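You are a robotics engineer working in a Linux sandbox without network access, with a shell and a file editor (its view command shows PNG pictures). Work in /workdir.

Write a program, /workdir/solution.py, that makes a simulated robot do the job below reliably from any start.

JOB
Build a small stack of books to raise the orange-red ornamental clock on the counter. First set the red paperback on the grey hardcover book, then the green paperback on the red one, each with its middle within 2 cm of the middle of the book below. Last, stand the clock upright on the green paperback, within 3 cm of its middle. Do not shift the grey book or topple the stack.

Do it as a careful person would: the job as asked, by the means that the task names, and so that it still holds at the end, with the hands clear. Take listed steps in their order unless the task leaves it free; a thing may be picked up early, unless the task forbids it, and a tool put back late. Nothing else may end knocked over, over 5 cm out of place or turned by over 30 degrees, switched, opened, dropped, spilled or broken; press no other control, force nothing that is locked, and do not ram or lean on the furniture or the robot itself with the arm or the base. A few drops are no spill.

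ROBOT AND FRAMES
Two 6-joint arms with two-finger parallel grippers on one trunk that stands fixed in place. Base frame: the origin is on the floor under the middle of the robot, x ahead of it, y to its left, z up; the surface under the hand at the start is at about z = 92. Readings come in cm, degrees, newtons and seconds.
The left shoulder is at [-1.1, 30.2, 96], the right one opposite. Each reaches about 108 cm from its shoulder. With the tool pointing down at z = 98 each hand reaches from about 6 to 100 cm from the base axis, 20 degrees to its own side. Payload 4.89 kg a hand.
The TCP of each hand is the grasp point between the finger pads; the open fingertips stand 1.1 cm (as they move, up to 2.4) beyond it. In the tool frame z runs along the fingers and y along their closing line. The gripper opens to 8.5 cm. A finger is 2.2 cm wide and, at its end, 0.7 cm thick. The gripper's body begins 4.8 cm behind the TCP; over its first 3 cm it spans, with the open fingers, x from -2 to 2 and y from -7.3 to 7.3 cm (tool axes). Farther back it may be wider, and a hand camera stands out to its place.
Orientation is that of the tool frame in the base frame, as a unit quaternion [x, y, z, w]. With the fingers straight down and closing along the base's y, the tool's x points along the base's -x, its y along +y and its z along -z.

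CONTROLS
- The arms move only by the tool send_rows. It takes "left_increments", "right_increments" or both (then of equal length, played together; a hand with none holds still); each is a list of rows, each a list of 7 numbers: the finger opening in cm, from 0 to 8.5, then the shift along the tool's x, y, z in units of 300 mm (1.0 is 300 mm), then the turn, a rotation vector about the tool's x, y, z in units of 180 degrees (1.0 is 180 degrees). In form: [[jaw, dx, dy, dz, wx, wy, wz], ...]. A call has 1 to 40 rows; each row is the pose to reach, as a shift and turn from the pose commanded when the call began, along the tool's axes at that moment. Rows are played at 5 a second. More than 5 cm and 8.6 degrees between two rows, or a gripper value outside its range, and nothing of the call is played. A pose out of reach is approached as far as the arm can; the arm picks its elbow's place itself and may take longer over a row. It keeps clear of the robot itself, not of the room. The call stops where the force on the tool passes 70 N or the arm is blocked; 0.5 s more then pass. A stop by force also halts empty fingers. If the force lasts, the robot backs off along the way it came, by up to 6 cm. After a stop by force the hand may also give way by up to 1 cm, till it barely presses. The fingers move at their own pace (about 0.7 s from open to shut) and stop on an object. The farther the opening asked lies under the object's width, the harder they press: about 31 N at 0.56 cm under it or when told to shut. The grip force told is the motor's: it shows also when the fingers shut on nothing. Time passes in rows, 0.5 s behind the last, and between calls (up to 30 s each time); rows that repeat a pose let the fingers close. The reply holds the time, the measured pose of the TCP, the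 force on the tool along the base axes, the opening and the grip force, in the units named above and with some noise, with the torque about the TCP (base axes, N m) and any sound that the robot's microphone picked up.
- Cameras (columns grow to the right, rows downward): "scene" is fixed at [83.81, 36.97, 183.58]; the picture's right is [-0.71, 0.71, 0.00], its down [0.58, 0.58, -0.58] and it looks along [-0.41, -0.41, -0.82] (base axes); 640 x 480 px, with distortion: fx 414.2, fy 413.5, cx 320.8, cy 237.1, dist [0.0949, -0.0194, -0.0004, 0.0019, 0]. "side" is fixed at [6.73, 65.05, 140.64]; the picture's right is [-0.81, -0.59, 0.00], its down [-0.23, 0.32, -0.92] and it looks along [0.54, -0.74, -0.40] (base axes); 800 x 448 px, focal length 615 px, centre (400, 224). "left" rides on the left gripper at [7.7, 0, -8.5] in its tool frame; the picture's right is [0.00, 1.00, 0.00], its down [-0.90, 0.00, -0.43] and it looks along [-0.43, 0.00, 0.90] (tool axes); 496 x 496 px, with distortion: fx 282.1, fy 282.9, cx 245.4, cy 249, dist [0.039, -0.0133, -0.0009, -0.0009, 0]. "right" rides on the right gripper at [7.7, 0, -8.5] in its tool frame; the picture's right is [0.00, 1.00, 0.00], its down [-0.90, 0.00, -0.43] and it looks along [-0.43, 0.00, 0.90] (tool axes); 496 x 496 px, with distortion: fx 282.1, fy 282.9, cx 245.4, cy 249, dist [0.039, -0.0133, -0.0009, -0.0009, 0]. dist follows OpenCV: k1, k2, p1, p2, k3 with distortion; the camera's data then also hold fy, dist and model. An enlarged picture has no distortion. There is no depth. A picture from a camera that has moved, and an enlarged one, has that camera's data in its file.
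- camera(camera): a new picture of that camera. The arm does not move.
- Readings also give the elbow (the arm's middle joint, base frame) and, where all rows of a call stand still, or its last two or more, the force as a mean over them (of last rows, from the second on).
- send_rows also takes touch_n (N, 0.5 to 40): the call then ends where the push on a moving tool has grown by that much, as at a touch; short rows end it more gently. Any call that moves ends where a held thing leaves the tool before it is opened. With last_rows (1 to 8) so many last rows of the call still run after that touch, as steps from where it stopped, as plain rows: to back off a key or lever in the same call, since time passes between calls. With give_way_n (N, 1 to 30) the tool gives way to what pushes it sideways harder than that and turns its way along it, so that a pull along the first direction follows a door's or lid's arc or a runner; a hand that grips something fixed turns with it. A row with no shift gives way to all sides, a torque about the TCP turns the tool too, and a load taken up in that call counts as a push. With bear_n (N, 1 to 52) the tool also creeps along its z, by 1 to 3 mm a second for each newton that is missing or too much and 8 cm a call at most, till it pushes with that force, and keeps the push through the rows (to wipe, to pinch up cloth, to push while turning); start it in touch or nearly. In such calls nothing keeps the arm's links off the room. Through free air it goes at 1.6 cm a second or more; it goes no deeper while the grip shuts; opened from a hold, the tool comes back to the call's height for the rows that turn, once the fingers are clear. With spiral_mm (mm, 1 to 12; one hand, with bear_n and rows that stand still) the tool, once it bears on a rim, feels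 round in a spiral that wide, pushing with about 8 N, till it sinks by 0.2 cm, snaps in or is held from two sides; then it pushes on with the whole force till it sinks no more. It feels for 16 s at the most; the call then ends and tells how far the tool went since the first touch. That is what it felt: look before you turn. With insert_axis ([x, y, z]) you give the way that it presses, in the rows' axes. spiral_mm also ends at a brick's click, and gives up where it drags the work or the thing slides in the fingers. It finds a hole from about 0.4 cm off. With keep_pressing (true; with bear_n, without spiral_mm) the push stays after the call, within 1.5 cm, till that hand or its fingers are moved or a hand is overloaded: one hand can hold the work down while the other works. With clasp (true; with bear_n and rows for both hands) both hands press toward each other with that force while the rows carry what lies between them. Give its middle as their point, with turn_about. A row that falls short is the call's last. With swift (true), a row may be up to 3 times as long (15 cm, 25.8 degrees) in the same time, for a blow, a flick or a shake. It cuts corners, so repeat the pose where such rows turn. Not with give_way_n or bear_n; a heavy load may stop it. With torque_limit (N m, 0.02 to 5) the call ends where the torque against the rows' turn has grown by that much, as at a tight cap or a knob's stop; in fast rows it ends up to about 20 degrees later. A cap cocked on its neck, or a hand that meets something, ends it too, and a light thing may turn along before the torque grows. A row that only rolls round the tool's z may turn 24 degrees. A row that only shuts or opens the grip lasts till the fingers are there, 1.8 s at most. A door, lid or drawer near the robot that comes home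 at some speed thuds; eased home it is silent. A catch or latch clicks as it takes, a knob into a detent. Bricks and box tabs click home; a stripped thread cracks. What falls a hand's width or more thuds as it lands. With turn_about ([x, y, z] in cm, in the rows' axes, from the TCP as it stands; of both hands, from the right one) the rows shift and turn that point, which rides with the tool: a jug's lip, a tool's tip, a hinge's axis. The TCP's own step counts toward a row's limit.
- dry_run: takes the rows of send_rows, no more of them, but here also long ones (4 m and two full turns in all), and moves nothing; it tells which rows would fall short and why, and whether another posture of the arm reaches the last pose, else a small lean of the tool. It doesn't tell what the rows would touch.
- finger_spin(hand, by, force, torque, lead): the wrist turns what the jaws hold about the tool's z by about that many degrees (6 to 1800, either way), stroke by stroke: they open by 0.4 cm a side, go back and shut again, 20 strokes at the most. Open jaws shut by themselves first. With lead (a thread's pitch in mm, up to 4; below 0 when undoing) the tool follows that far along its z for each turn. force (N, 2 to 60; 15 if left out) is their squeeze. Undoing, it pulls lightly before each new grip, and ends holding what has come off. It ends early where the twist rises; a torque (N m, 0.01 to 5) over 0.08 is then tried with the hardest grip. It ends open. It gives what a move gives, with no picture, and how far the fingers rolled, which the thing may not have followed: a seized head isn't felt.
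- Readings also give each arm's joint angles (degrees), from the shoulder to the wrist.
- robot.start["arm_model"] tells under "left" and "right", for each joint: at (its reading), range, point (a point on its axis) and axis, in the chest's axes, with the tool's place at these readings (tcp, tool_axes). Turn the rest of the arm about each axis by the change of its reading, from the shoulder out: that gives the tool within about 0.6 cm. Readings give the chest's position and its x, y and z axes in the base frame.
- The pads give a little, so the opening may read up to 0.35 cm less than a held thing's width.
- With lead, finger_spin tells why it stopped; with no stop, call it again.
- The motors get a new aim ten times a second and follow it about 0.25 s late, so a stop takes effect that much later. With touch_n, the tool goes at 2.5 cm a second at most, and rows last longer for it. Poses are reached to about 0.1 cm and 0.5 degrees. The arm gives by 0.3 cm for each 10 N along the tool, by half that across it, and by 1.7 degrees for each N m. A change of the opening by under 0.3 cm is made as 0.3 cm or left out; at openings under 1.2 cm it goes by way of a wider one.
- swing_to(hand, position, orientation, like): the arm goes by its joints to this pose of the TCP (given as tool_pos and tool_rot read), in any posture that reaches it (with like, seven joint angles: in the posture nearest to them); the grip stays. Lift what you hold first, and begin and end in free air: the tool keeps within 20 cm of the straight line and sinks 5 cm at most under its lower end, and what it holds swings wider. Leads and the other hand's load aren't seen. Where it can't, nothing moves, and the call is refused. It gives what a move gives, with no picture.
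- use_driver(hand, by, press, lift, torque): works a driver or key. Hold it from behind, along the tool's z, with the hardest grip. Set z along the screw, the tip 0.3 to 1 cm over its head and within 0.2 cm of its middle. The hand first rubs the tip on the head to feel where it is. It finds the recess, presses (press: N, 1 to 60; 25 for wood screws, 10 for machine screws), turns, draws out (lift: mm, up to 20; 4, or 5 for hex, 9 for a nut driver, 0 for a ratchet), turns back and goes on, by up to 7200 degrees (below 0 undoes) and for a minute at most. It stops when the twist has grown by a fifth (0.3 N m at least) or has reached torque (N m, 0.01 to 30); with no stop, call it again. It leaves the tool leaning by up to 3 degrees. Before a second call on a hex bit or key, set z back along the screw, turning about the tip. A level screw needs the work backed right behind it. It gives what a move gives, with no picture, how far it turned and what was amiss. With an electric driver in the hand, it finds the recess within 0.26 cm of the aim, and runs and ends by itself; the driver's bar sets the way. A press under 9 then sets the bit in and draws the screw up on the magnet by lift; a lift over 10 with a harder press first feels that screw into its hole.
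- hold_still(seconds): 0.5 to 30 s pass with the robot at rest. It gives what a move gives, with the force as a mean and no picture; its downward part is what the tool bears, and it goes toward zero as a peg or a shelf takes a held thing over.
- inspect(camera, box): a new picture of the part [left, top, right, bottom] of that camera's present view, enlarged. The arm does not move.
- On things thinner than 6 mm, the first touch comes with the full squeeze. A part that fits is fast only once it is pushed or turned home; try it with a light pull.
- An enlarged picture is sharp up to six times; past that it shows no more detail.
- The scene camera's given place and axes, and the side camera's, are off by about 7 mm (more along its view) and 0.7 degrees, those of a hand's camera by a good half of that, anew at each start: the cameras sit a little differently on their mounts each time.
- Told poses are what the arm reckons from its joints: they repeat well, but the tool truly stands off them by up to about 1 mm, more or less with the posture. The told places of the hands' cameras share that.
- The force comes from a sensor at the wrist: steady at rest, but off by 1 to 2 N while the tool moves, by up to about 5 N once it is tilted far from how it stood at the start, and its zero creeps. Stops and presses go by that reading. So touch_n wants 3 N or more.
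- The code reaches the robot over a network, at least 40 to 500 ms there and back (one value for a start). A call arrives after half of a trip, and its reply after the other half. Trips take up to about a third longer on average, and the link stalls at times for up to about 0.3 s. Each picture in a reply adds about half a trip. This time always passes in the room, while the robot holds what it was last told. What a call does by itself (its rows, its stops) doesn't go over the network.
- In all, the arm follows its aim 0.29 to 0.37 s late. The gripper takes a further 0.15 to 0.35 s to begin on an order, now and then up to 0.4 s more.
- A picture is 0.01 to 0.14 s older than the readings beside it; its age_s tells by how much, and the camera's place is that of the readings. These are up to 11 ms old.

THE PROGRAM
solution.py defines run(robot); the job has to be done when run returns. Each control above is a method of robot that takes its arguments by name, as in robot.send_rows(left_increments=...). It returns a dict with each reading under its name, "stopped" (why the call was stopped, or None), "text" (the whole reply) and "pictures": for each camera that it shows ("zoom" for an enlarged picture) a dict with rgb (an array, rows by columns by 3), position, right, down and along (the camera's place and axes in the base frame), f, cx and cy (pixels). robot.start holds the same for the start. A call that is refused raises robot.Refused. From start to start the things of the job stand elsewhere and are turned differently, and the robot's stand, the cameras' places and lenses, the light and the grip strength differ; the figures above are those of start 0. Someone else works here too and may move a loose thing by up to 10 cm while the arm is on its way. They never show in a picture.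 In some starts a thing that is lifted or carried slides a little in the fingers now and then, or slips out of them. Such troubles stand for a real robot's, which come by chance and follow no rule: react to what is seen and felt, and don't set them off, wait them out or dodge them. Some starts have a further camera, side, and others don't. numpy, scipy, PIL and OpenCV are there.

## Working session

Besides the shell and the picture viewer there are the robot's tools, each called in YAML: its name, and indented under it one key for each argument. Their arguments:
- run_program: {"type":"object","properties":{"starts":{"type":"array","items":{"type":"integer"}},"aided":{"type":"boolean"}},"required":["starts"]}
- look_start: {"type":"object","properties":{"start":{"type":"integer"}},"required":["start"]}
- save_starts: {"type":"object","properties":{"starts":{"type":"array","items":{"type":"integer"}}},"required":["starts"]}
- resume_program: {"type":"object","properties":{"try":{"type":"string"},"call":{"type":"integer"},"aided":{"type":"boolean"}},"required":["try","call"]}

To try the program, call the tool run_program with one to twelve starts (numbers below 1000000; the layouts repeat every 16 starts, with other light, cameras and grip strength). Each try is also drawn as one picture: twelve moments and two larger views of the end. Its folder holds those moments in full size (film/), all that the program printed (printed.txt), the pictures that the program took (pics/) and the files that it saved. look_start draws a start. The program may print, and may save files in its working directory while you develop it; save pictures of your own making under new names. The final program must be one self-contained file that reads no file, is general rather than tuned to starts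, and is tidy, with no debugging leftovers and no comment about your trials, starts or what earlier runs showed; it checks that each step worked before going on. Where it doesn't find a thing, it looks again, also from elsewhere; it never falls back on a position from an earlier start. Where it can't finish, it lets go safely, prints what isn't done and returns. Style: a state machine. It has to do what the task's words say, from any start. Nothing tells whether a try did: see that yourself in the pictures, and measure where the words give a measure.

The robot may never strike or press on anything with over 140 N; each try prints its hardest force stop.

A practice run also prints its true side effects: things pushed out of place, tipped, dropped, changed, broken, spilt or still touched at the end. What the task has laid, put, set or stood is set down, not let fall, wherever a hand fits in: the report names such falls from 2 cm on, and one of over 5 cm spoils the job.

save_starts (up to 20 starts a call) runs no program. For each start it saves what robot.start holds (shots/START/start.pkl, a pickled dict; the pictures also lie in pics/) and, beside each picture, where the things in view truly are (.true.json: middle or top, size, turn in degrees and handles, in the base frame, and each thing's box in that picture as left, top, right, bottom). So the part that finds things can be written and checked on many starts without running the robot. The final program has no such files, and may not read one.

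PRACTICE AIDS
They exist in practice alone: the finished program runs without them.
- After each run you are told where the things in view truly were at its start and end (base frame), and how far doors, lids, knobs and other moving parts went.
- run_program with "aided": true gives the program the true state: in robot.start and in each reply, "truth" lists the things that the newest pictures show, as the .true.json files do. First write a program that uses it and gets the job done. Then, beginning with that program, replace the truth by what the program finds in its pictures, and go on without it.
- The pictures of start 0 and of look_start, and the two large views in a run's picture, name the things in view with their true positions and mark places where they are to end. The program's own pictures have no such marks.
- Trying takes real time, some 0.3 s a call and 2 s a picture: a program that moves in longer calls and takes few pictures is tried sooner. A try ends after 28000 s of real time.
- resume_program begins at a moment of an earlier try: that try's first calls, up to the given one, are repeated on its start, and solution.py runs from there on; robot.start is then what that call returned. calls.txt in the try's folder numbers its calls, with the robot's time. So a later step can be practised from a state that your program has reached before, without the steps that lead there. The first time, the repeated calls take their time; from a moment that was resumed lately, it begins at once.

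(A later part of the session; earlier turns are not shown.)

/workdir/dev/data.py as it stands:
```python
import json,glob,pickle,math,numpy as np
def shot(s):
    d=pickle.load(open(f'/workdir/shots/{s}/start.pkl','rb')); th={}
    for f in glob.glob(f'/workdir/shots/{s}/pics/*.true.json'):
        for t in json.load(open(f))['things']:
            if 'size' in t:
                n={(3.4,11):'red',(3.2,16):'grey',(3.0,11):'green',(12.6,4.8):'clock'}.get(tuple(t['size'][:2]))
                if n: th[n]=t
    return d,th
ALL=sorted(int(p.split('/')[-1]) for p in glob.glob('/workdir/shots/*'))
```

```bash
cd /workdir/dev; cat p6_grips.py
```

```text
# --------------------------------------------------------------------------------------- grips

class Grip:
    """How a thing is held; tools has the pose of each holding hand in the thing's frame."""

    def __init__(self, tools, across, width, opening, cost):
        self.tools, self.across, self.width, self.opening, self.cost = tools, across, width, opening, cost

    def at(self, frames):
        return {hand: frames @ tool for hand, tool in self.tools.items()}

    def thing(self, body):
        """Where the held thing is, going by the hands."""
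        frames = np.array([body.tool(hand) @ np.linalg.inv(tool) for hand, tool in self.tools.items()])
        return pose(frames[:, :3, 3].mean(0), Rotation.from_matrix(frames[:, :3, :3]).mean().as_matrix())

    def note(self, body, frame):
        """Take it that the held thing is at frame now."""
        self.tools = {hand: np.linalg.inv(frame) @ body.tool(hand) for hand in self.tools}


class Pinch(Grip):
    """One hand has the thing between its fingers."""

    STEP, SWING, ROWS = 1.5, 4.0, 40

    def ready(self, frame):
        return self.at(frame)

    def hover(self, frame):
        return {hand: moved(tool, -7.5 * tool[:3, 2]) for hand, tool in self.at(frame).items()}

    def close(self, body, frame):
        for hand in self.tools:
            body.set_jaws(hand, 0.0)
            self.note(body, moved(frame, frame[:3, :3] @ self.across * (to_frame(frame, body.tool(hand)[:3, 3]) @ self.across)))

    def holds(self, body):
        return all(abs(body.width(hand) - self.width) < 0.9 for hand in self.tools)

    def play(self, body, frames, **options):
        return body.play(self.at(frames), **options)

    def open(self, body):
        for hand in self.tools:
            body.set_jaws(hand, self.opening)


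class Clasp(Grip):
    """Both hands press their fingertips on opposite edges; across points to the left hand."""

    STEP, SWING, ROWS = 0.5, 1.2, 16
    SQUEEZE, GIVE = 26.0, 0.019

    def __init__(self, tools, across, cost):
        super().__init__(tools, across, OPEN, OPEN, cost)
        self.zero = dict.fromkeys(HANDS, np.zeros(3))

    def _spread(self, tools, frames, distance):
        result = {hand: np.array(poses) for hand, poses in tools.items()}
        for hand, sign in zip(HANDS, (1, -1)):
            result[hand][..., :3, 3] += sign * distance * frames[..., :3, :3] @ self.across
        return result

    def _squeeze(self, body):
        across = self.thing(body)[:3, :3] @ self.across
        left, right = (body.force(hand) - self.zero[hand] for hand in HANDS)
        return (left - right) @ across / 2

    def ready(self, frame):
        return self._spread(self.at(frame), frame, 1.2)

    def hover(self, frame):
        return {hand: moved(tool, 7 * UP) for hand, tool in self.ready(frame).items()}

    def close(self, body, frame):
        body.play({hand: [body.tool(hand)] * 3 for hand in HANDS})
        self.zero = {hand: body.force(hand) for hand in HANDS}
        body.move(self._spread({hand: body.tool(hand) for hand in HANDS}, frame, -1.4), 0.25)
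        for _ in range(3):
            if self._squeeze(body) > self.SQUEEZE - 4:
                break
            self.note(body, frame)
            self.play(body, np.array([frame] * 3))
        self.note(body, frame)

    def holds(self, body):
        return self._squeeze(body) > 8

    def play(self, body, frames, **options):
        slack = self.GIVE * (self.SQUEEZE - self._squeeze(body))
        return body.play(self._spread(self.at(frames), frames, -slack), **options)

    def open(self, body):
        body.move(self._spread({hand: body.tool(hand) for hand in HANDS}, self.thing(body), 1.6), 0.25)


class Press(Grip):
    """One hand's fingertips bear on the cover of a lying book, to slide it."""

    FORCE = 18.0

    def ready(self, frame):
        return {hand: moved(tool, 0.7 * UP) for hand, tool in self.at(frame).items()}

    def hover(self, frame):
        return {hand: moved(tool, 7 * UP) for hand, tool in self.at(frame).items()}

    def slide(self, body, frames):
        """Feel down to the cover and take the book through frames; tells whether that went through."""
        body.move({hand: moved(tool, -1.2 * UP) for hand, tool in self.at(frames[0]).items()}, 0.25, touch_n=4)
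        self.note(body, frames[0])
        return not body.play(self.at(np.concatenate([frames[[0] * 4], frames])), bear_n=self.FORCE)


def presses(name, frame):
    upward = UP * np.sign(frame[2, 2])
    for hand, along, lean in itertools.product(HANDS, (AHEAD, -AHEAD, LEFT, -LEFT), (0, 20, -20, 35, -35)):
        rotation = axes(turn(along, lean) @ -upward, along)
        tool = pose(upward * (SHAPES[name].half[2] + 1.1 * (cos(lean) + abs(sin(lean)))), rotation)
        yield Press({hand: tool}, UP, OPEN, OPEN, 0.5 * abs(lean) + 10 * abs(along[1]))


def pinches(name, frame):
    """Grips by the thickness on the edge that is uppermost."""
    half = SHAPES[name].half
    depth, shifts, dislike = (3.0, (0,), 0.4) if name == "clock" else (1.6, (0, 2.5, -2.5), 1.0)
    for outward in (AHEAD, -AHEAD, LEFT, -LEFT):
        if frame[2, :3] @ outward < 0.6:
            continue
        for hand, lean, flip, shift, play in itertools.product(HANDS, (0, 12, -12, 24, -24, 36, -36, 48, -48),
                                                               (1, -1), shifts, (3.0, 1.8)):
            place = outward * (np.abs(outward) @ half - depth) + shift * np.cross(UP, outward)
            tool = pose(place, axes(turn(UP, lean) @ -outward, flip * UP))
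            cost = dislike * abs(lean) + 5 * abs(shift) + 7 * (3 - play)
            yield Pinch({hand: tool}, UP, 2 * half[2], 2 * half[2] + play, cost)


def clasps(name, frame):
    """Two-handed grips on opposite edges of a book that lies or leans."""
    half, upward = SHAPES[name].half, UP * np.sign(frame[2, 2])
    if name == "clock" or abs(frame[2, 2]) < 0.6:
        return
    for across, tilts in itertools.product((AHEAD, -AHEAD, LEFT, -LEFT), itertools.product((30, 20, 10, 40), repeat=2)):
        tools = {}
        for hand, outward, tilt in zip(HANDS, (across, -across), tilts):
            z = -upward * cos(tilt) - outward * sin(tilt)
            rotation = axes(z, np.cross(outward, z))
            corner = outward * (np.abs(across) @ half) + upward * (max(0.45 + 2.2 * sin(tilt), 1.3) - half[2])
            tools[hand] = pose(corner - rotation @ [1.1, 0, 1.1], rotation)
        yield Clasp(tools, across, 0.4 * sum(abs(tilt - 26) for tilt in tilts) + 15 * (1 - frame[1, :3] @ across))


class Placing:
    """Setting a held thing down squarely at goal; landing is its pose as it touches down."""

    def __init__(self, name, grip, goal):
        self.name, self.grip, self.goal = name, grip, goal
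        self.landing, self.opening = goal, grip.opening

    def tool_paths(self):
        return lines(self.grip.at(self.goal), self.grip.hover(self.goal))

    def release(self, body):
        self.grip.open(body)
        return body.move(self.grip.hover(self.grip.thing(body)) if isinstance(self.grip, Pinch)
                         else {hand: moved(body.tool(hand), 7 * UP) for hand in HANDS}, 1.5)


class Laying(Placing):
    """Laying down a pinched book: its far edge lands first, then the near one rides the lower finger down."""

    SLOPE, OPENING, CREEP = 35.0, 6.0, 0.3

    def __init__(self, name, grip, goal):
        super().__init__(name, grip, goal)
        (self.hand, tool), half = next(iter(grip.tools.items())), SHAPES[name].half
        index = np.abs(tool[:2, 2]).argmax()
        self.length = 2 * half[index]
        self.ahead = goal[:3, index] * np.sign(tool[index, 2])
        self.hinge = goal[:3, 3] + self.ahead * (half[index] - self.CREEP) - half[2] * UP
        self.axis = np.cross(UP, self.ahead)
        self.landing, self.opening = turned(moved(goal, -self.CREEP * self.ahead), turn(self.axis, self.SLOPE), self.hinge), self.OPENING

    def _lowering(self, start):
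        """Tool poses that take the near edge down, the finger drawing out from under it in time."""
        def slope(degrees):
            return self.ahead * cos(degrees) - UP * sin(degrees)

        rise = turn(self.axis, -90) @ slope(self.SLOPE)
        under = start[:3, 3] + fingertip(self.OPENING) * start[:3, 2] - self.OPENING / 2 * rise
        inside = (under - self.hinge) @ slope(self.SLOPE) + self.length
        poses = [start]
        for height in np.linspace(self.length * sin(self.SLOPE - 8), 0.85, 12):
            edge = self.hinge - self.length * slope(math.degrees(math.asin(height / self.length)))
            tilt = self.SLOPE + min(len(poses), 5)
            tip = edge + min(inside, height - 0.85 + self.CREEP) * slope(tilt) + ((under - self.hinge) @ self.axis) * self.axis
            poses.append(turned(moved(start, tip - under), turn(self.axis, tilt - self.SLOPE), tip))
        clear = moved(poses[-1], -2 * slope(self.SLOPE + 5))
        return poses + [clear], moved(clear, 7 * UP - 2 * self.ahead)

    def tool_paths(self):
        poses, away = self._lowering(self.grip.at(self.landing)[self.hand])
        return {self.hand: np.array(poses + [away])}

    def release(self, body):
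        start = body.tool(self.hand)
        body.set_jaws(self.hand, self.OPENING)
        poses, away = self._lowering(start)
        return (body.play({self.hand: line(poses, 0.4)}, touch_n=12)
                or body.move({self.hand: away}, 1.5))


def placing(name, grip, goal):
    return (Laying if isinstance(grip, Pinch) and lies_flat(goal) else Placing)(name, grip, goal)


def goal_pose(name, under, top, spin, flip):
    """A thing's pose on a top, over the middle of under and spun against its length."""
    length = turn(UP, spin) @ unit(level(under[:3, 0]))
    half = SHAPES[name].half
    if name == "clock":
        return pose(level(under[:3, 3]) + (top + half[0]) * UP, axes(np.cross(UP, length), length))
    return pose(level(under[:3, 3]) + (top + half[2]) * UP, axes(flip * UP, flip * np.cross(UP, length)))
```

```bash
cd /workdir/dev; cat p7_job.py tail_dev.py mock.py
```

```text
# ----------------------------------------------------------------------------------------- job

STEPS = (("red", "grey", 2.0), ("green", "red", 2.0), ("clock", "green", 3.0))
TITLES = {"red": "the red paperback", "green": "the green paperback",
          "grey": "the grey hardcover", "clock": "the clock"}
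MOST_TRIES = 6


class State(enum.Enum):
    LOOK = enum.auto()
    FIND = enum.auto()
    CHOOSE = enum.auto()
    APPROACH = enum.auto()
    SLIDE = enum.auto()
    GRASP = enum.auto()
    CARRY = enum.auto()
    SET_DOWN = enum.auto()
    RELEASE = enum.auto()
    RECOVER = enum.auto()
    WITHDRAW = enum.auto()
    FINISH = enum.auto()


class Job:
    """The state machine: each state is the method of its name, which returns the next state."""

    def __init__(self, robot):
        self.body, self.scene = Body(robot), Scene()
        self.room = Room(self.body, self.scene)
        self.first_seen = {}
        self.tries = dict.fromkeys(SHAPES, 0)
        self.setbacks = self.looks = 0
        self.lookouts = self._lookouts()
        self.name = self.below = self.grip = self.way_up = self.slide_goal = None
        self.holding = False

    def run(self):
        self._see(self.body.views(self.body.reading["pictures"]))
        state = State.CHOOSE
        while state:
            try:
                state = getattr(self, state.name.lower())()
            except (Setback, self.body.robot.Refused) as trouble:
                print(f"{state.name}: {trouble}")
                self.setbacks += 1
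                state = State.RECOVER if self.setbacks < 12 else State.FINISH

    # States

    def look(self):
        self._see(self.body.look())
        return State.CHOOSE

    def find(self):
        """Take a hand's camera to the next place from which a missing thing may show."""
        for hand, target, offset in self.lookouts:
            if self._watch(hand, target, offset):
                return State.LOOK
        print("not found: " + ", ".join(TITLES[name] for name in SHAPES if name not in self.scene.frames))
        return State.FINISH

    def choose(self):
        """Plan the first step that is not done, after clearing away what lies on its things."""
        if len(self.scene.frames) < len(SHAPES):
            return State.FIND
        self.lookouts = self._lookouts()
        for name, below, allowed in STEPS:
            settled = self.scene.loads(name) or self.tries[name] >= MOST_TRIES - 2
            if self.scene.offset(name, below) > allowed * (0.9 if settled else 0.65):
                break
        else:
            return State.FINISH
        loads = [load for load in self.scene.loads(below) + self.scene.loads(name) if load != name]
        if loads:
            name, below = max(loads, key=lambda load: self.scene.frames[load][2, 3]), None
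        if self.tries[name] >= MOST_TRIES:
            return State.FINISH
        self.name, self.below = name, below
        if not (self._plan_carry() or self._plan_slide()):
            raise Setback(f"no grip on {TITLES[name]} is in reach and clear")
        return State.APPROACH

    def approach(self):
        """Hover over the thing and see that it is still where the grip was planned for."""
        planned = self.scene.frames[self.name]
        for hand in HANDS:
            if hand not in self.grip.tools:
                self._watch_stack(hand)
        self._travel(self.grip.hover(planned), self.grip.opening)
        self._see(self.body.look())
        self.looks += 1
        if len(self.scene.frames) == len(SHAPES):
            distance, rotation = apart(planned, self.scene.frames[self.name])
            if distance < 1.5 and rotation < 6:
                return State.SLIDE if isinstance(self.grip, Press) else State.GRASP
        if self.looks > 4:
            raise Setback(f"{TITLES[self.name]} shows in a new place each time")
        return State.CHOOSE

    def slide(self):
        """Slide a book over the counter to where the hands can take it."""
        self._reach_in()
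        start = self.scene.frames[self.name]
        self.scene.put(self.name, self.slide_goal)
        if not self.grip.slide(self.body, line([start, self.slide_goal], 0.5, 2)):
            raise Setback(f"sliding {TITLES[self.name]} was stopped")
        return State.WITHDRAW

    def grasp(self):
        self._reach_in()
        frame = self.scene.frames[self.name]
        self.holding = True
        self.grip.close(self.body, frame)
        if not self.grip.holds(self.body):
            raise Setback(f"the grip missed {TITLES[self.name]}")
        self.scene.put(self.name, self.grip.thing(self.body))
        return State.CARRY

    def carry(self):
        """Take the thing a stretch nearer to its goal, then see how it sits in the grip."""
        above = moved(self._placing().landing, (CARRY_GAP + 0.5) * UP)
        _, path = self.room.carrying_way(self.name, self.grip, above)
        if path is None:
            raise Setback(f"there is no clear way for {TITLES[self.name]}")
        self._take_along(path if len(path) < 24 else path[:len(path) // 2 + 2])
        self._see(self.body.look())
        self.looks += 1
        if self.looks > 10 or (self.below and self.below not in self.scene.frames):
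            raise Setback(f"the place for {TITLES[self.name]} does not show steadily")
        above = moved(self._placing().landing, (CARRY_GAP + 0.5) * UP)
        distance, rotation = apart(self.scene.frames[self.name], above)
        return State.SET_DOWN if distance < 1.5 and rotation < 5 else State.CARRY

    def set_down(self):
        self.looks = 0
        landing = self._placing().landing
        self._take_along([self.scene.frames[self.name], moved(landing, CARRY_GAP * UP), moved(landing, 1.2 * UP)])
        if not self._lower(2.8):
            raise Setback(f"{TITLES[self.name]} did not touch down where it should")
        return State.RELEASE

    def release(self):
        placing = self._placing()
        self.holding = False
        self.scene.put(self.name, placing.goal)
        if placing.release(self.body):
            raise Setback(f"a hand was stopped while it let go of {TITLES[self.name]}")
        return State.WITHDRAW

    def recover(self):
        """Let go of what is still held, and see how things stand before the arms move away."""
        self._let_go()
        self._see(self.body.look())
        return State.WITHDRAW

    def withdraw(self):
        self._lift_hands()
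        for hand in HANDS + HANDS[:1]:
            self._watch_stack(hand)
        return State.LOOK

    def finish(self):
        """Leave the hands empty and clear, and tell what is not done."""
        try:
            if self.holding:
                self._let_go()
        except self.body.robot.Refused as refusal:
            print(f"the hands could not withdraw: {refusal}")
        for name, below, allowed in STEPS:
            offset = self.scene.offset(name, below)
            if offset <= allowed:
                print(f"done: {TITLES[name]} is on {TITLES[below]}, {offset:.1f} cm from its middle")
            else:
                print(f"not done: {TITLES[name]} is not on the middle of {TITLES[below]}")

    # Looking

    def _see(self, views):
        held = self.name if self.holding else None
        if held:
            self.scene.check_held(held, self.grip.thing(self.body), self.grip.across, views)
            self.grip.note(self.body, self.scene.frames[held])
        self.scene.update(views, held)
        for name, frame in self.scene.frames.items():
            self.first_seen.setdefault(name, frame)

    def _lookouts(self):
        for ahead, aside in ((55, 10), (55, 45), (55, 85), (75, 15), (45, 110)):
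            for hand, side in (("right", -1), ("left", 1)):
                yield hand, np.array([ahead, side * aside, COUNTER]), np.array([-20, side * (30 - aside) / 3, 42])

    def _watch(self, hand, target, offset):
        """Point a hand's camera at a target; tells whether it got there."""
        goal = self.room.lookout(hand, target, offset)
        if goal is not None and apart(self.body.tool(hand), goal)[0] < 6:
            return True
        way = None if goal is None else self.room.free_way(hand, goal, OPEN)
        if way is None:
            return False
        self.body.jaws[hand] = OPEN
        if self.body.play({hand: way}):
            raise Setback(f"the {hand} hand was stopped on its way")
        return True

    def _watch_stack(self, hand):
        if "grey" in self.scene.frames:
            target = self.scene.frames["grey"][:3, 3] + 6 * UP
            side = self.body.arms[hand].side
            any(self._watch(hand, target, np.array([-4, side * aside, high])) for aside, high in ((30, 24), (28, 34)))

    # Planning

    def _placing(self, grip=None, way_up=None):
        if self.below:
            under = self.scene.frames[self.below]
            top = SHAPES[self.below].top(under)
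        else:
            under, top = pose(self.first_seen[self.name][:3, 3], np.eye(3)), COUNTER
        return placing(self.name, grip or self.grip, goal_pose(self.name, under, top, *(way_up or self.way_up)))

    def _usable(self, grips, frame):
        """The grips that the hands can get into with the thing at frame, with their costs, cheapest first."""
        usable = []
        for grip in grips:
            hover = grip.hover(frame)
            cost = grip.cost + self.room.strain(lines(hover, grip.ready(frame), 2.5), grip.opening, [self.name])
            if cost < math.inf:
                usable.append((cost + 0.03 * self.room.swing({hand: self.body.tool(hand) for hand in hover}, hover), grip))
        return sorted(usable, key=lambda option: option[0])

    def _plan_carry(self):
        """Choose the grip and the way up at the goal that suit the arms best; tells whether there are any."""
        name, frame = self.name, self.scene.frames[self.name]
        spins, flips = ((0, 24, -24, 47, -47), (1,)) if name == "clock" else ((0, 30, -30, 90), (1, -1))
        options = []
        for cost, grip in self._usable(itertools.chain(pinches(name, frame), clasps(name, frame)), frame)[:16]:
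            for spin, half, flip in itertools.product(spins, (0, 180), flips):
                placing = self._placing(grip, (spin + half, flip))
                options.append((cost + (name != "clock") * 120 * abs(sin(spin))
                                + 0.15 * apart(frame, placing.landing)[1]
                                + 0.1 * self.room.swing(grip.at(frame), grip.at(placing.landing))
                                + self.room.strain(placing.tool_paths(), placing.opening, [name, self.below]),
                                grip, (spin + half, flip)))
        for cost, grip, way_up in sorted(options, key=lambda option: option[0])[:15]:
            above = moved(self._placing(grip, way_up).landing, (CARRY_GAP + 0.5) * UP)
            if cost < math.inf and self.room.carrying_way(name, grip, above, alone=True)[1] is not None:
                self.grip, self.way_up = grip, way_up
                return True
        return False

    def _plan_slide(self):
        """Choose a slide toward the place where a book first was, after which it can be clasped."""
        name, frame = self.name, self.scene.frames[self.name]
        if name == "clock" or not lies_flat(frame) or SHAPES[name].bottom(frame) > COUNTER + 1:
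            return False
        home = level(self.first_seen[name][:3, 3] - frame[:3, 3])
        shifts = [home] + [turn(UP, heading) @ AHEAD * far for far in (5, 9, 13) for heading in range(0, 360, 30)]
        length = self.scene.frames["grey"][:3, 0]
        askew = math.degrees(math.atan(np.cross(frame[:3, 0], length)[2] / (frame[:3, 0] @ length or 1e-9)))
        for shift in sorted(shifts, key=lambda shift: np.linalg.norm(shift - home))[:20]:
            for spin in (askew, 0):
                goal = moved(turned(frame, turn(UP, spin), frame[:3, 3]), shift)
                poses = self.room.sliding_way(name, goal)
                if poses is None or apart(frame, goal)[0] < 2 or not self._usable(clasps(name, goal), goal):
                    continue
                for _, grip in self._usable(presses(name, frame), frame):
                    if self.room.strain(grip.at(poses), OPEN, [name]) < math.inf:
                        self.grip, self.slide_goal = grip, goal
                        return True
        return False

    # Moving

    def _travel(self, goals, opening):
        """Bring empty hands to their goals one after the other, in an order that is clear."""
        goals = dict(goals)
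        while goals:
            ways = ((hand, self.room.free_way(hand, goal, opening)) for hand, goal in goals.items())
            hand, way = next(((hand, way) for hand, way in ways if way is not None), (None, None))
            if hand is None:
                raise Setback("there is no clear way for the hands")
            self.body.jaws[hand] = opening
            if self.body.play({hand: way}) or self.body.shortfall({hand: goals.pop(hand)}) > 1.5:
                raise Setback(f"the {hand} hand did not get to its place")

    def _reach_in(self):
        """Go from hovering down to the thing, feeling for anything in the way."""
        frame = self.scene.frames[self.name]
        self.tries[self.name] += 1
        self.looks = 0
        self.body.move(self.grip.hover(frame))
        ready = self.grip.ready(frame)
        self.body.move(ready, 0.5, touch_n=5)
        if self.body.shortfall(ready) > 0.8:
            raise Setback(f"the fingers met something on their way to {TITLES[self.name]}")

    def _take_along(self, waypoints):
        path = line(waypoints, self.grip.STEP, self.grip.SWING)
        for first in range(0, len(path), self.grip.ROWS):
            stopped = self.grip.play(self.body, path[first:first + self.grip.ROWS])
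            self.scene.put(self.name, self.grip.thing(self.body))
            if not self.grip.holds(self.body):
                raise Setback(f"{TITLES[self.name]} left the grip")
            if stopped:
                raise Setback(f"carrying {TITLES[self.name]} was stopped: {stopped}")

    def _lower(self, depth):
        """Lower the held thing by up to depth; tells whether it touched down."""
        frame = self.grip.thing(self.body)
        stopped = self.grip.play(self.body, line([frame, moved(frame, -depth * UP)], 0.2), touch_n=4)
        self.scene.put(self.name, self.grip.thing(self.body))
        return bool(stopped)

    def _let_go(self):
        """Set down what is still held on whatever is under it, and draw the hands up."""
        if self.holding and self.grip.holds(self.body):
            self._lower(SHAPES[self.name].bottom(self.grip.thing(self.body)) - COUNTER + 1.5)
        if self.holding:
            self.holding = False
            self.grip.open(self.body)
        self._lift_hands()

    def _lift_hands(self):
        """Draw hands that are close to something up and back, as far as their reach allows."""
        for hand in HANDS:
            tool, arm = self.body.tool(hand), self.body.arms[hand]
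            if self.room.gaps({hand: self.body.joints(hand)[None]}, OPEN, alone=True)[0] < 4:
                ways = (unit(UP - tool[:3, 2]), -tool[:3, 2], unit(UP + unit(level(arm.base - tool[:3, 3]))))
                goals = [moved(tool, far * way) for far in (7, 4) for way in ways]
                self.body.move({hand: next((goal for goal in goals if arm.follow(goal) is not None), goals[0])}, 1.0)


def run(robot):
    Job(robot).run()


import time as _time
_LOG = []
def _log(*a):
    open('log.txt', 'a').write(' '.join(map(str, a)) + '\n')
_print = print
def print(*a):
    _log(*a); _print(*a)
_TRUTH = {}
def _truth(r):
    t = r.get('truth') or []
    for x in t:
        if 'size' in x:
            n = {(3.4,11):'red',(3.2,16):'grey',(3.0,11):'green',(12.6,4.8):'clock'}.get(tuple(x['size'][:2]))
            if n: _TRUTH[n] = x
class _Spy:
    def __init__(s, robot):
        s._r = robot; s.start = robot.start; s.Refused = robot.Refused; s.n = 0; _TRUTH.clear(); _truth(robot.start)
    def __getattr__(s, k):
        f = getattr(s._r, k)
        def g(**a):
            r = f(**a); s.n += 1; _truth(r)
            if k != 'camera':
                hs = [h for h in HANDS if h + '_increments' in a]
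                ex = [l for l in r['text'].split('\n') if l and not l.startswith(('left_', 'right_', 'left joints', 'right joints', 't:', 'chest', 'stopped'))]
                _log(f"  #{s.n} t{r['t']} rows {len(a[hs[0] + '_increments']) if hs else ''}", *(f"{h[0]}{r[h + '_tool_pos']} F{r[h + '_force']} w{r[h + '_grip_width']}" for h in hs), (r['stopped'] or '')[:110], ex or '')
            return r
        return g
_FITS = {}
_fit0 = Fit.__init__
def _fit(s, name, *a, **k):
    _fit0(s, name, *a, **k); _FITS[id(s.frame)] = s
Fit.__init__ = _fit
_acc0 = Scene._accept
_ACC = {}
def _acc(s, name, fit):
    _ACC[name] = fit; _acc0(s, name, fit)
Scene._accept = _acc
_see0 = Job._see
def _see(s, views):
    t0 = _time.process_time(); _FITS.clear(); _ACC.clear(); _see0(s, views); out = []
    for n in SHAPES:
        F = s.scene.frames.get(n)
        if F is None: out.append(f'{n} MISSING best {max([f.quality for f in _FITS.values() if f.shape is SHAPES[n]], default=0):.2f}'); continue
        f = _ACC.get(n) or _FITS.get(id(F)); q = f'q{f.quality:.2f}/{f.seen:.0f} d{f.doubt:.2f}' if f else 'kept(%s)' % ','.join(f'{f.quality:.2f}/{f.seen:.0f}' for f in _FITS.values() if f.shape is SHAPES[n])
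        e = ' e(%.1f %.1f %.1f)' % tuple(F[:3, 3] - _TRUTH[n]['centre']) if n in _TRUTH else ''
        out.append('%s (%.1f %.1f %.1f) s%.0f %s%s' % (n, *F[:3, 3], slant(F), q, e))
    _log(f'  see #{s.body.robot.n} {_time.process_time() - t0:.1f}s', ' | '.join(out))
    if s.holding: _log('     in hand', *(np.round(t[:3, 3], 1) for t in s.grip.tools.values()), *(np.round(t[:3, 2], 2) for t in s.grip.tools.values()))
Job._see = _see
def _wrap(n):
    f = getattr(Job, n)
    def g(s):
        t0 = _time.process_time(); _log(n.upper(), s.name); r = f(s)
        if n == 'choose' and r == State.APPROACH:
            _log('   plan %.1fs' % (_time.process_time() - t0), s.name, s.below, type(s.grip).__name__, list(s.grip.tools), 'cost', s.grip.cost, s.way_up, *(np.round(t[:3, 2], 2) for t in s.grip.at(s.scene.frames[s.name]).values()))
        return r
    setattr(Job, n, g)
for _s in State: _wrap(_s.name.lower())
def run(robot):
    Job(_Spy(robot)).run()
import sys,time,numpy as np,math
import sol
from sol import *
from data import shot
class Mock:
    class Refused(Exception): pass
    def __init__(s,d):
        s.start=d; s.r={k:v for k,v in d.items() if k!='pictures'}; s.arms={h:Arm(h,d) for h in HANDS}; s.rows=0; s.calls=0; s.job=None
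    def T(s,h): return pose(s.r[h+'_tool_pos'],Rotation.from_quat(s.r[h+'_tool_rot']).as_matrix())
    def send_rows(s,touch_n=None,bear_n=None,**k):
        s.r=dict(s.r); s.r['stopped']=None; s.calls+=1
        for key,rows in k.items():
            h=key.split('_')[0]; T0=s.T(h); prev=np.eye(4); assert 1<=len(rows)<=40
            if touch_n==4: rows=rows[:len(rows)//2]; s.r['stopped']='touch'
            for r in rows:
                D=pose(np.array(r[1:4])*30,Rotation.from_rotvec(np.array(r[4:])*math.pi).as_matrix()); d,a=apart(prev,D); prev=D
                assert d<5 and a<8.6,(d,a)
                q=s.arms[h].joints(T0@D)[0]
                if np.isnan(q).any(): print('   !! out of comfort',h,(T0@D)[:3,3].round(1))
                else: s.r[h+'_joint angles']=list(np.insert(q,2,0))
            T=T0@D; s.r[h+'_tool_pos']=list(T[:3,3]); s.r[h+'_tool_rot']=list(Rotation.from_matrix(T[:3,:3]).as_quat())
            s.r[h+'_grip_width']=rows[-1][0] or s.job.grip.width
        s.rows+=len(rows)
        return s.r
def truth_frames(th):
    F={}
    for n,t in th.items():
        R=turn(UP,t['yaw'])
        if n=='red': R=R@axes(AHEAD,-LEFT)
        if n=='clock': R=R@axes(LEFT,AHEAD)
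        if R[2,0]<-0.5: R=R@turn(UP,180)
        F[n]=pose(t['centre'],R)
    return F
Body.look=lambda s:[]
Body.views=lambda s,p:[]
Scene.update=lambda s,v,held=None:None
Scene.check_held=lambda s,n,f,a,v:s.put(n,f)
Clasp._squeeze=lambda s,b:26
def go(s,edit=None,verbose=True):
    d,th=shot(s); m=Mock(d); j=Job(m); m.job=j; j.scene.frames=truth_frames(th)
    if edit: edit(j.scene.frames)
    p0=j._plan_carry
    def plan():
        t=time.time(); ok=p0()
        if not ok: print("  no carry plan",j.name); return ok
        print(f'  plan {time.time()-t:.1f}s',j.name,j.below,type(j.grip).__name__,list(j.grip.tools),'cost',j.grip.cost,j.way_up,*(np.round(t[:3,2],2) for t in j.grip.at(j.scene.frames[j.name]).values()),'land',*(np.round(t[:3,2],2) for t in j.grip.at(j._placing().landing).values()))
        return ok
    j._plan_carry=plan
    t=time.time(); j.run(); print(s,'rows',m.rows,'calls',m.calls,f'{time.time()-t:.1f}s',flush=True)
if __name__=='__main__':
    for s in sys.argv[1:]: go(int(s))
```

```bash
cd /workdir; awk '/APPROACH clock/{c++} c==1' runs/017_start12/log.txt | cut -c1-330 | head -60; ls runs/017_start12 runs/017_start12/pics | head -40; cat runs/017_start12/printed.txt
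```

```text
APPROACH clock
  #153 t342.1 rows 17 r[79.35, -14.2, 115.01] F[-0.1, 0.2, 0.2] w7.85  
  see #157 2.0s green (49.3 5.9 100.1) s0 q0.94/231 d0.42 e(0.1 -0.2 0.0) | red (49.0 6.0 96.9) s0 kept(0.12/170) e(0.2 -0.0 0.0) | clock (78.7 -13.9 101.3) s0 q0.73/204 d0.65 e(-0.2 0.3 0.0) | grey (49.0 5.9 93.6) s0 q0.84/433 d0.49 e(0.2 -0.1 -0.0)
GRASP clock
  #158 t345.8 rows 1 r[78.78, -13.86, 115.13] F[0.0, -0.1, 0.2] w7.85  
  #159 t349.8 rows 16 r[78.73, -13.88, 107.58] F[-0.5, -0.2, 0.3] w7.85  
  #160 t351.8 rows 3 r[78.72, -13.88, 107.59] F[-1.0, -0.4, 0.6] w5.07  
CARRY clock
  #161 t357.0 rows 21 r[62.23, -2.88, 118.4] F[0.1, -0.2, -3.7] w4.35  
  see #165 0.1s green (49.4 5.9 100.1) s0 q0.90/261 d0.41 e(0.2 -0.2 0.0) | red (49.0 6.0 96.9) s0 kept(0.21/174) e(0.2 -0.0 0.0) | clock (62.2 -2.8 112.1) s0 kept(0.35/172) e(-1.3 1.9 3.3) | grey (49.1 5.9 93.6) s0 q0.83/434 d0.46 e(0.3 -0.1 -0.0)
     in hand [ 6.3 -0.   0. ] [-1.   -0.   -0.01]
CARRY clock
  #166 t361.7 rows 15 r[49.46, 5.91, 119.58] F[0.8, -0.7, -3.6] w4.35  
  see #170 1.3s green (42.5 10.0 100.1) s0 q0.95/258 d0.28 e(0.0 -0.4 0.0) | red (48.9 6.0 96.9) s0 q0.76/114 d0.62 e(0.1 -0.0 0.0) | clock (49.5 5.9 113.3) s1 kept(0.31/237) e(-0.9 2.2 3.2) | grey (48.9 6.0 93.6) s0 q0.82/344 d0.52 e(0.1 -0.0 -0.0)
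     in hand [ 6.3 -0.   0. ] [-1.   -0.   -0.01]
CARRY clock
  #171 t366.2 rows 8 r[42.51, 9.96, 119.74] F[0.4, -0.8, -3.2] w4.35  
  see #175 1.6s green (38.3 15.5 97.0) s43 q0.90/208 d0.37 e(0.1 -0.2 0.2) | red (48.9 6.0 96.9) s0 q0.90/178 d0.39 e(0.1 -0.0 0.0) | clock (42.5 10.0 113.5) s0 kept(0.20/189) e(-0.9 2.1 3.4) | grey (48.6 6.1 93.6) s0 q0.81/268 d0.54 e(-0.2 0.1 -0.0)
     in hand [ 6.3 -0.   0. ] [-1.   -0.   -0.01]
CARRY clock
CARRY: there is no clear way for the clock
RECOVER clock
  #176 t372.1 rows 40 r[42.55, 9.96, 117.8] F[-0.5, -0.2, -1.8] w4.35 stopped in row 13 (right hand): the force on the tool changed by as much as was asked; the commanded pose now  
  #177 t374.1 rows 3 r[42.56, 9.96, 117.8] F[0.0, -0.2, 0.8] w7.79  
  #178 t376.3 rows 7 r[42.48, 9.97, 124.81] F[-0.8, -0.3, -0.1] w7.79  
  see #182 1.7s green (38.0 15.9 96.8) s40 q0.91/280 d0.33 e(0.2 -0.5 0.2) | red (48.8 6.0 96.9) s0 q0.91/164 d0.39 e(0.0 -0.0 0.0) | clock (45.1 6.5 107.9) s0 q0.60/268 d0.86 e(-0.2 0.1 0.0) | grey (48.5 6.1 93.6) s0 q0.82/268 d0.54 e(-0.3 0.1 -0.0)
WITHDRAW clock
  #183 t382.2 rows 13 r[47.52, -13.92, 119.01] F[-0.8, 3.5, 3.2] w8.53  
LOOK clock
  see #187 1.7s green (37.9 16.0 96.8) s38 q0.92/265 d0.37 e(0.1 -0.4 0.2) | red (48.8 6.0 96.9) s0 q0.91/163 d0.40 e(0.0 -0.0 0.0) | clock (45.1 6.5 107.9) s0 q0.60/262 d1.03 e(-0.2 0.1 0.0) | grey (48.5 6.0 93.6) s0 q0.83/342 d0.52 e(-0.3 0.0 -0.0)
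CHOOSE clock
   plan 0.2s clock None Pinch ['right'] cost 4.800000000000001 (24, 1) [ 0.14  0.16 -0.98]
runs/017_start12:
calls.txt
film
film.png
log.txt
pics
printed.txt
solution.py

runs/017_start12/pics:
000_left.json
000_left.png
000_right.json
000_right.png
000_scene.json
000_scene.png
000_side.json
000_side.png
004_scene.json
004_scene.png
005_right.json
005_right.png
006_left.json
006_left.png
007_side.json
007_side.png
014_scene.json
014_scene.png
015_right.json
015_right.png
016_left.json
016_left.png
017_side.json
017_side.png
020_scene.json
020_scene.png
021_right.json
021_right.png
022_left.json
022_left.png
CARRY: there is no clear way for the clock
done: the red paperback is on the grey hardcover, 0.4 cm from its middle
done: the green paperback is on the red paperback, 0.4 cm from its middle
done: the clock is on the green paperback, 0.1 cm from its middle
```

```bash
cd /workdir; grep -v '^  #' runs/017_start9/log.txt | cut -c1-330; for s in 4 8 10 11 13 14 15; do echo == $s; grep -E 'in hand|^[A-Z_]+:|kept\(.*\) e\([^)]*[1-9]\.[0-9]' runs/017_start$s/log.txt | cut -c1-200; done
```

```text
  see #0 5.2s green (59.0 28.6 93.5) s0 q0.93/179 d0.62 e(0.3 0.6 0.0) | red (45.0 -37.0 100.7) s0 q0.91/196 d0.40 e(-0.1 0.2 0.0) | clock (70.7 -27.7 101.3) s0 q0.73/233 d1.00 e(-0.2 -0.1 -0.0) | grey (48.5 6.2 93.6) s0 q0.74/522 d0.67 e(-0.3 0.2 -0.0)
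CHOOSE None
   plan 0.7s red grey Pinch ['right'] cost 0.0 (180, -1) [ 0.  0. -1.]
APPROACH red
  see #6 0.1s green (59.0 28.6 93.5) s0 q0.94/113 d0.61 e(0.3 0.6 0.0) | red (45.1 -37.3 100.7) s0 q0.87/148 d0.40 e(-0.0 -0.1 0.0) | clock (70.8 -27.8 101.3) s0 q0.78/161 d1.03 e(-0.1 -0.2 0.0) | grey (48.4 5.9 93.6) s0 q0.85/382 d0.55 e(-0.4 -0.1 -0.0)
GRASP red
CARRY red
  see #14 2.4s green (59.0 28.6 93.5) s0 q0.94/113 d0.60 e(0.3 0.6 0.0) | red (47.9 -14.3 104.0) s29 q0.93/180 d0.38 e(-0.2 -0.1 0.4) | clock (70.9 -27.7 101.3) s0 q0.74/283 d0.90 e(0.0 -0.1 -0.0) | grey (48.5 5.8 93.6) s0 q0.81/423 d0.56 e(-0.3 -0.2 -0.0)
     in hand [ 6.7 -0.   0. ] [-1.   -0.    0.01]
CARRY red
  see #19 0.1s green (58.9 28.6 93.5) s0 q0.92/101 d0.64 e(0.2 0.6 0.0) | red (50.8 5.9 104.1) s35 q0.94/183 d0.35 e(-0.4 -0.0 0.3) | clock (71.0 -27.8 101.3) s0 q0.79/195 d1.40 e(0.1 -0.2 -0.0) | grey (48.4 5.9 93.6) s0 q0.82/366 d0.54 e(-0.4 -0.1 -0.0)
     in hand [6.7 0.  0. ] [-1.   -0.01  0.01]
SET_DOWN red
RELEASE red
WITHDRAW red
LOOK red
  see #30 0.1s green (58.8 28.7 93.5) s0 q0.95/131 d0.49 e(0.1 0.7 0.0) | red (48.8 6.4 96.9) s0 q0.95/262 d0.33 e(-0.3 0.4 0.0) | clock (71.1 -28.0 101.3) s0 q0.78/200 d1.44 e(0.2 -0.4 -0.0) | grey (48.4 5.9 93.6) s0 q0.80/425 d0.51 e(-0.4 -0.1 -0.0)
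CHOOSE red
   plan 0.4s green red Clasp ['left', 'right'] cost 4.00012443235525 (180, 1) [ 0.   -0.5  -0.87] [-0.    0.34 -0.94]
APPROACH green
  see #37 1.2s green (64.0 36.4 93.5) s0 q0.78/162 d0.56 e(0.2 0.1 0.0) | red (48.8 6.4 96.9) s0 q0.87/125 d1.06 e(-0.3 0.4 0.0) | clock (71.1 -28.0 101.3) s0 q0.77/157 d2.11 e(0.2 -0.4 -0.0) | grey (48.5 6.1 93.6) s0 q0.78/222 d0.78 e(-0.3 0.1 -0.0)
CHOOSE green
   plan 0.5s green red Clasp ['left', 'right'] cost 3.203734673461478 (180, 1) [-0.01 -0.5  -0.87] [ 0.01  0.5  -0.87]
APPROACH green
  see #43 1.3s green (64.0 36.5 93.5) s0 q0.73/260 d0.58 e(0.2 0.2 0.0) | red (48.8 6.4 96.9) s0 q0.91/125 d1.36 e(-0.3 0.4 0.0) | clock (71.1 -28.0 101.3) s0 q0.78/155 d2.13 e(0.2 -0.4 -0.0) | grey (48.5 6.1 93.6) s0 q0.67/195 d3.47 e(-0.3 0.1 -0.0)
GRASP green
CARRY green
  see #58 0.1s green (55.8 20.2 101.1) s0 q0.75/203 d0.53 e(0.1 0.0 -0.4) | red (48.8 6.4 96.9) s0 q0.94/154 d0.47 e(-0.3 0.4 0.0) | clock (71.2 -28.0 101.3) s0 q0.77/161 d2.11 e(0.3 -0.4 -0.0) | grey (48.5 6.1 93.6) s0 q0.75/154 d1.97 e(-0.3 0.1 -0.0)
     in hand [0.1 7.  0.9] [ 0.1 -7.   0.8] [ 0.   -0.49 -0.87] [-0.01  0.49 -0.87]
CARRY green
  see #65 0.7s green (48.8 6.4 102.4) s0 q0.77/186 d0.49 e(0.2 0.0 -0.6) | red (48.8 6.4 96.9) s0 q0.66/78 d3.21 e(-0.3 0.4 0.0) | clock (71.2 -28.1 101.3) s0 q0.77/161 d2.10 e(0.3 -0.5 -0.0) | grey (48.2 6.1 93.6) s0 q0.73/210 d0.78 e(-0.6 0.1 -0.0)
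     in hand [0.1 7.  1. ] [ 0.1 -7.   1. ] [ 0.   -0.5  -0.87] [-0.    0.49 -0.87]
SET_DOWN green
RELEASE green
WITHDRAW green
LOOK green
  see #75 0.1s green (48.6 7.2 100.1) s0 q0.97/247 d0.31 e(-0.1 0.9 0.0) | red (48.8 6.4 96.9) s0 q0.71/83 d0.82 e(-0.3 0.4 0.0) | clock (71.2 -28.0 101.3) s0 q0.80/249 d1.26 e(0.3 -0.4 -0.0) | grey (48.3 6.2 93.6) s0 q0.83/399 d0.49 e(-0.5 0.2 -0.0)
CHOOSE green
   plan 0.3s clock green Pinch ['right'] cost 0.0 (47, 1) [ 0.  0. -1.]
APPROACH clock
  see #80 0.1s green (48.6 7.2 100.1) s0 q0.96/175 d0.44 e(-0.1 0.9 0.0) | red (48.8 6.4 96.9) s0 q0.69/48 d1.30 e(-0.3 0.4 0.0) | clock (71.0 -27.7 101.3) s0 q0.78/288 d0.61 e(0.1 -0.1 -0.0) | grey (48.3 6.3 93.6) s0 q0.81/304 d0.71 e(-0.5 0.3 -0.0)
GRASP clock
CARRY clock
  see #88 0.1s green (48.7 7.1 100.1) s0 q0.93/234 d0.35 e(0.0 0.8 0.0) | red (48.9 6.4 96.9) s0 q0.73/67 d0.84 e(-0.2 0.4 0.0) | clock (58.5 -8.4 110.3) s1 q0.64/237 d0.72 e(-0.3 0.1 -0.3) | grey (48.3 6.4 93.6) s0 q0.78/368 d0.64 e(-0.5 0.4 -0.0)
     in hand [6.5 0.1 0.1] [-1.   -0.   -0.01]
CARRY clock
  see #93 0.1s green (48.7 7.0 100.1) s0 q0.93/194 d0.35 e(0.0 0.7 0.0) | red (48.9 6.4 96.9) s0 q0.60/61 d1.44 e(-0.2 0.4 0.0) | clock (48.8 7.1 113.2) s0 q0.60/203 d0.68 e(-0.3 0.1 -0.4) | grey (48.3 6.5 93.6) s0 q0.76/371 d0.59 e(-0.5 0.5 -0.0)
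     in hand [6.6 0.1 0.1] [-1.   -0.01 -0.02]
SET_DOWN clock
RELEASE clock
WITHDRAW clock
LOOK clock
  see #103 2.2s green (48.7 7.0 100.1) s0 q0.87/206 d0.41 e(0.0 0.7 0.0) | red (48.9 6.4 96.9) s0 q0.72/88 d0.80 e(-0.2 0.4 0.0) | clock (48.7 7.7 110.9) s0 q0.66/250 d0.82 e(-0.1 0.7 0.0) | grey (48.4 6.6 93.6) s0 q0.82/439 d0.53 e(-0.4 0.6 -0.0)
CHOOSE clock
FINISH clock
done: the red paperback is on the grey hardcover, 0.5 cm from its middle
done: the green paperback is on the red paperback, 0.6 cm from its middle
done: the clock is on the green paperback, 0.7 cm from its middle
== 4
     in hand [ 7.1 -0.   0.1] [-1.    0.   -0.01]
     in hand [ 7.3 -0.   0.1] [-1.    0.   -0.01]
     in hand [0.3 7.  0.7] [ 0.2 -6.8  0.6] [ 0.   -0.49 -0.87] [ 0.    0.35 -0.94]
     in hand [6.3 0.1 0. ] [-0.8  0.6 -0. ]
     in hand [6.2 0.1 0.1] [-0.8   0.6  -0.01]
== 8
     in hand [7.4 0.2 0.1] [-1.   -0.01 -0.01]
     in hand [7.4 0.3 0.1] [-1.   -0.   -0.01]
     in hand [0.1 7.  0.6] [ 0.1 -6.8  0.8] [-0.01 -0.49 -0.87] [-0.01  0.33 -0.94]
     in hand [ 6.7  0.1 -0.1] [-1.   -0.01  0.  ]
     in hand [ 6.7  0.2 -0.1] [-1.   -0.02  0.  ]
== 10
     in hand [ 7.2  0.2 -0.1] [-1.   -0.01  0.  ]
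     in hand [ 7.4  0.4 -0.1] [-1. -0.  0.]
     in hand [-0.2  6.9  0.9] [-0.2 -6.9  0.9] [ 0.   -0.49 -0.87] [ 0.    0.33 -0.94]
     in hand [ 6.1 -0.1 -0. ] [-1.    0.01  0.  ]
     in hand [ 6.  -0.  -0.1] [-1.    0.01  0.01]
== 11
     in hand [ 7.  -0.1  0. ] [-1.  0.  0.]
     in hand [ 6.9 -0.2  0.1] [-1.    0.01 -0.  ]
     in hand [0.1 7.  0.4] [ 0.2 -6.8  0.4] [-0.01 -0.5  -0.87] [-0.    0.32 -0.95]
     in hand [6.5 0.  0.1] [-1.  0. -0.]
     in hand [ 6.4 -0.   0.1] [-1.    0.02  0.  ]
== 13
  see #14 0.1s green (58.9 22.8 93.5) s0 q0.94/115 d0.55 e(0.2 -0.2 -0.0) | red (47.9 -11.9 106.6) s32 kept(0.36/133) e(-0.2 2.1 2.8) | clock (66.4 -13.7 101.3) s0 q0.79/267 d0.65 e(-0.5 0.3 -0.0) | g
     in hand [ 7.2 -0.   0. ] [-1.    0.01 -0.  ]
     in hand [ 9.9 -0.   0.1] [-0.89  0.45 -0.01]
     in hand [10.  -0.   0.1] [-0.89  0.45 -0.01]
     in hand [0.2 7.  0.8] [ 0.2 -6.8  1. ] [ 0.   -0.5  -0.87] [ 0.    0.33 -0.95]
     in hand [ 6.5 -0.2  0.1] [-1.    0.01 -0.  ]
== 14
     in hand [ 7.4  0.1 -0. ] [-1.    0.   -0.01]
     in hand [0.1 6.9 0.4] [ 0.1 -6.9  0.5] [-0.   -0.49 -0.87] [-0.01  0.34 -0.94]
     in hand [ 6.1 -0.1  0. ] [-1.    0.02 -0.  ]
== 15
     in hand [ 6.9 -0.   0. ] [-1.  0. -0.]
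     in hand [7.  0.  0.1] [-1.    0.   -0.01]
     in hand [0.1 7.  0.4] [ 0.  -6.8  0.5] [-0.   -0.49 -0.87] [-0.    0.33 -0.94]
     in hand [ 6.1 -0.2  0.1] [-1.    0.01 -0.02]
     in hand [ 6.  -0.3  0.1] [-1.    0.02 -0.02]
```

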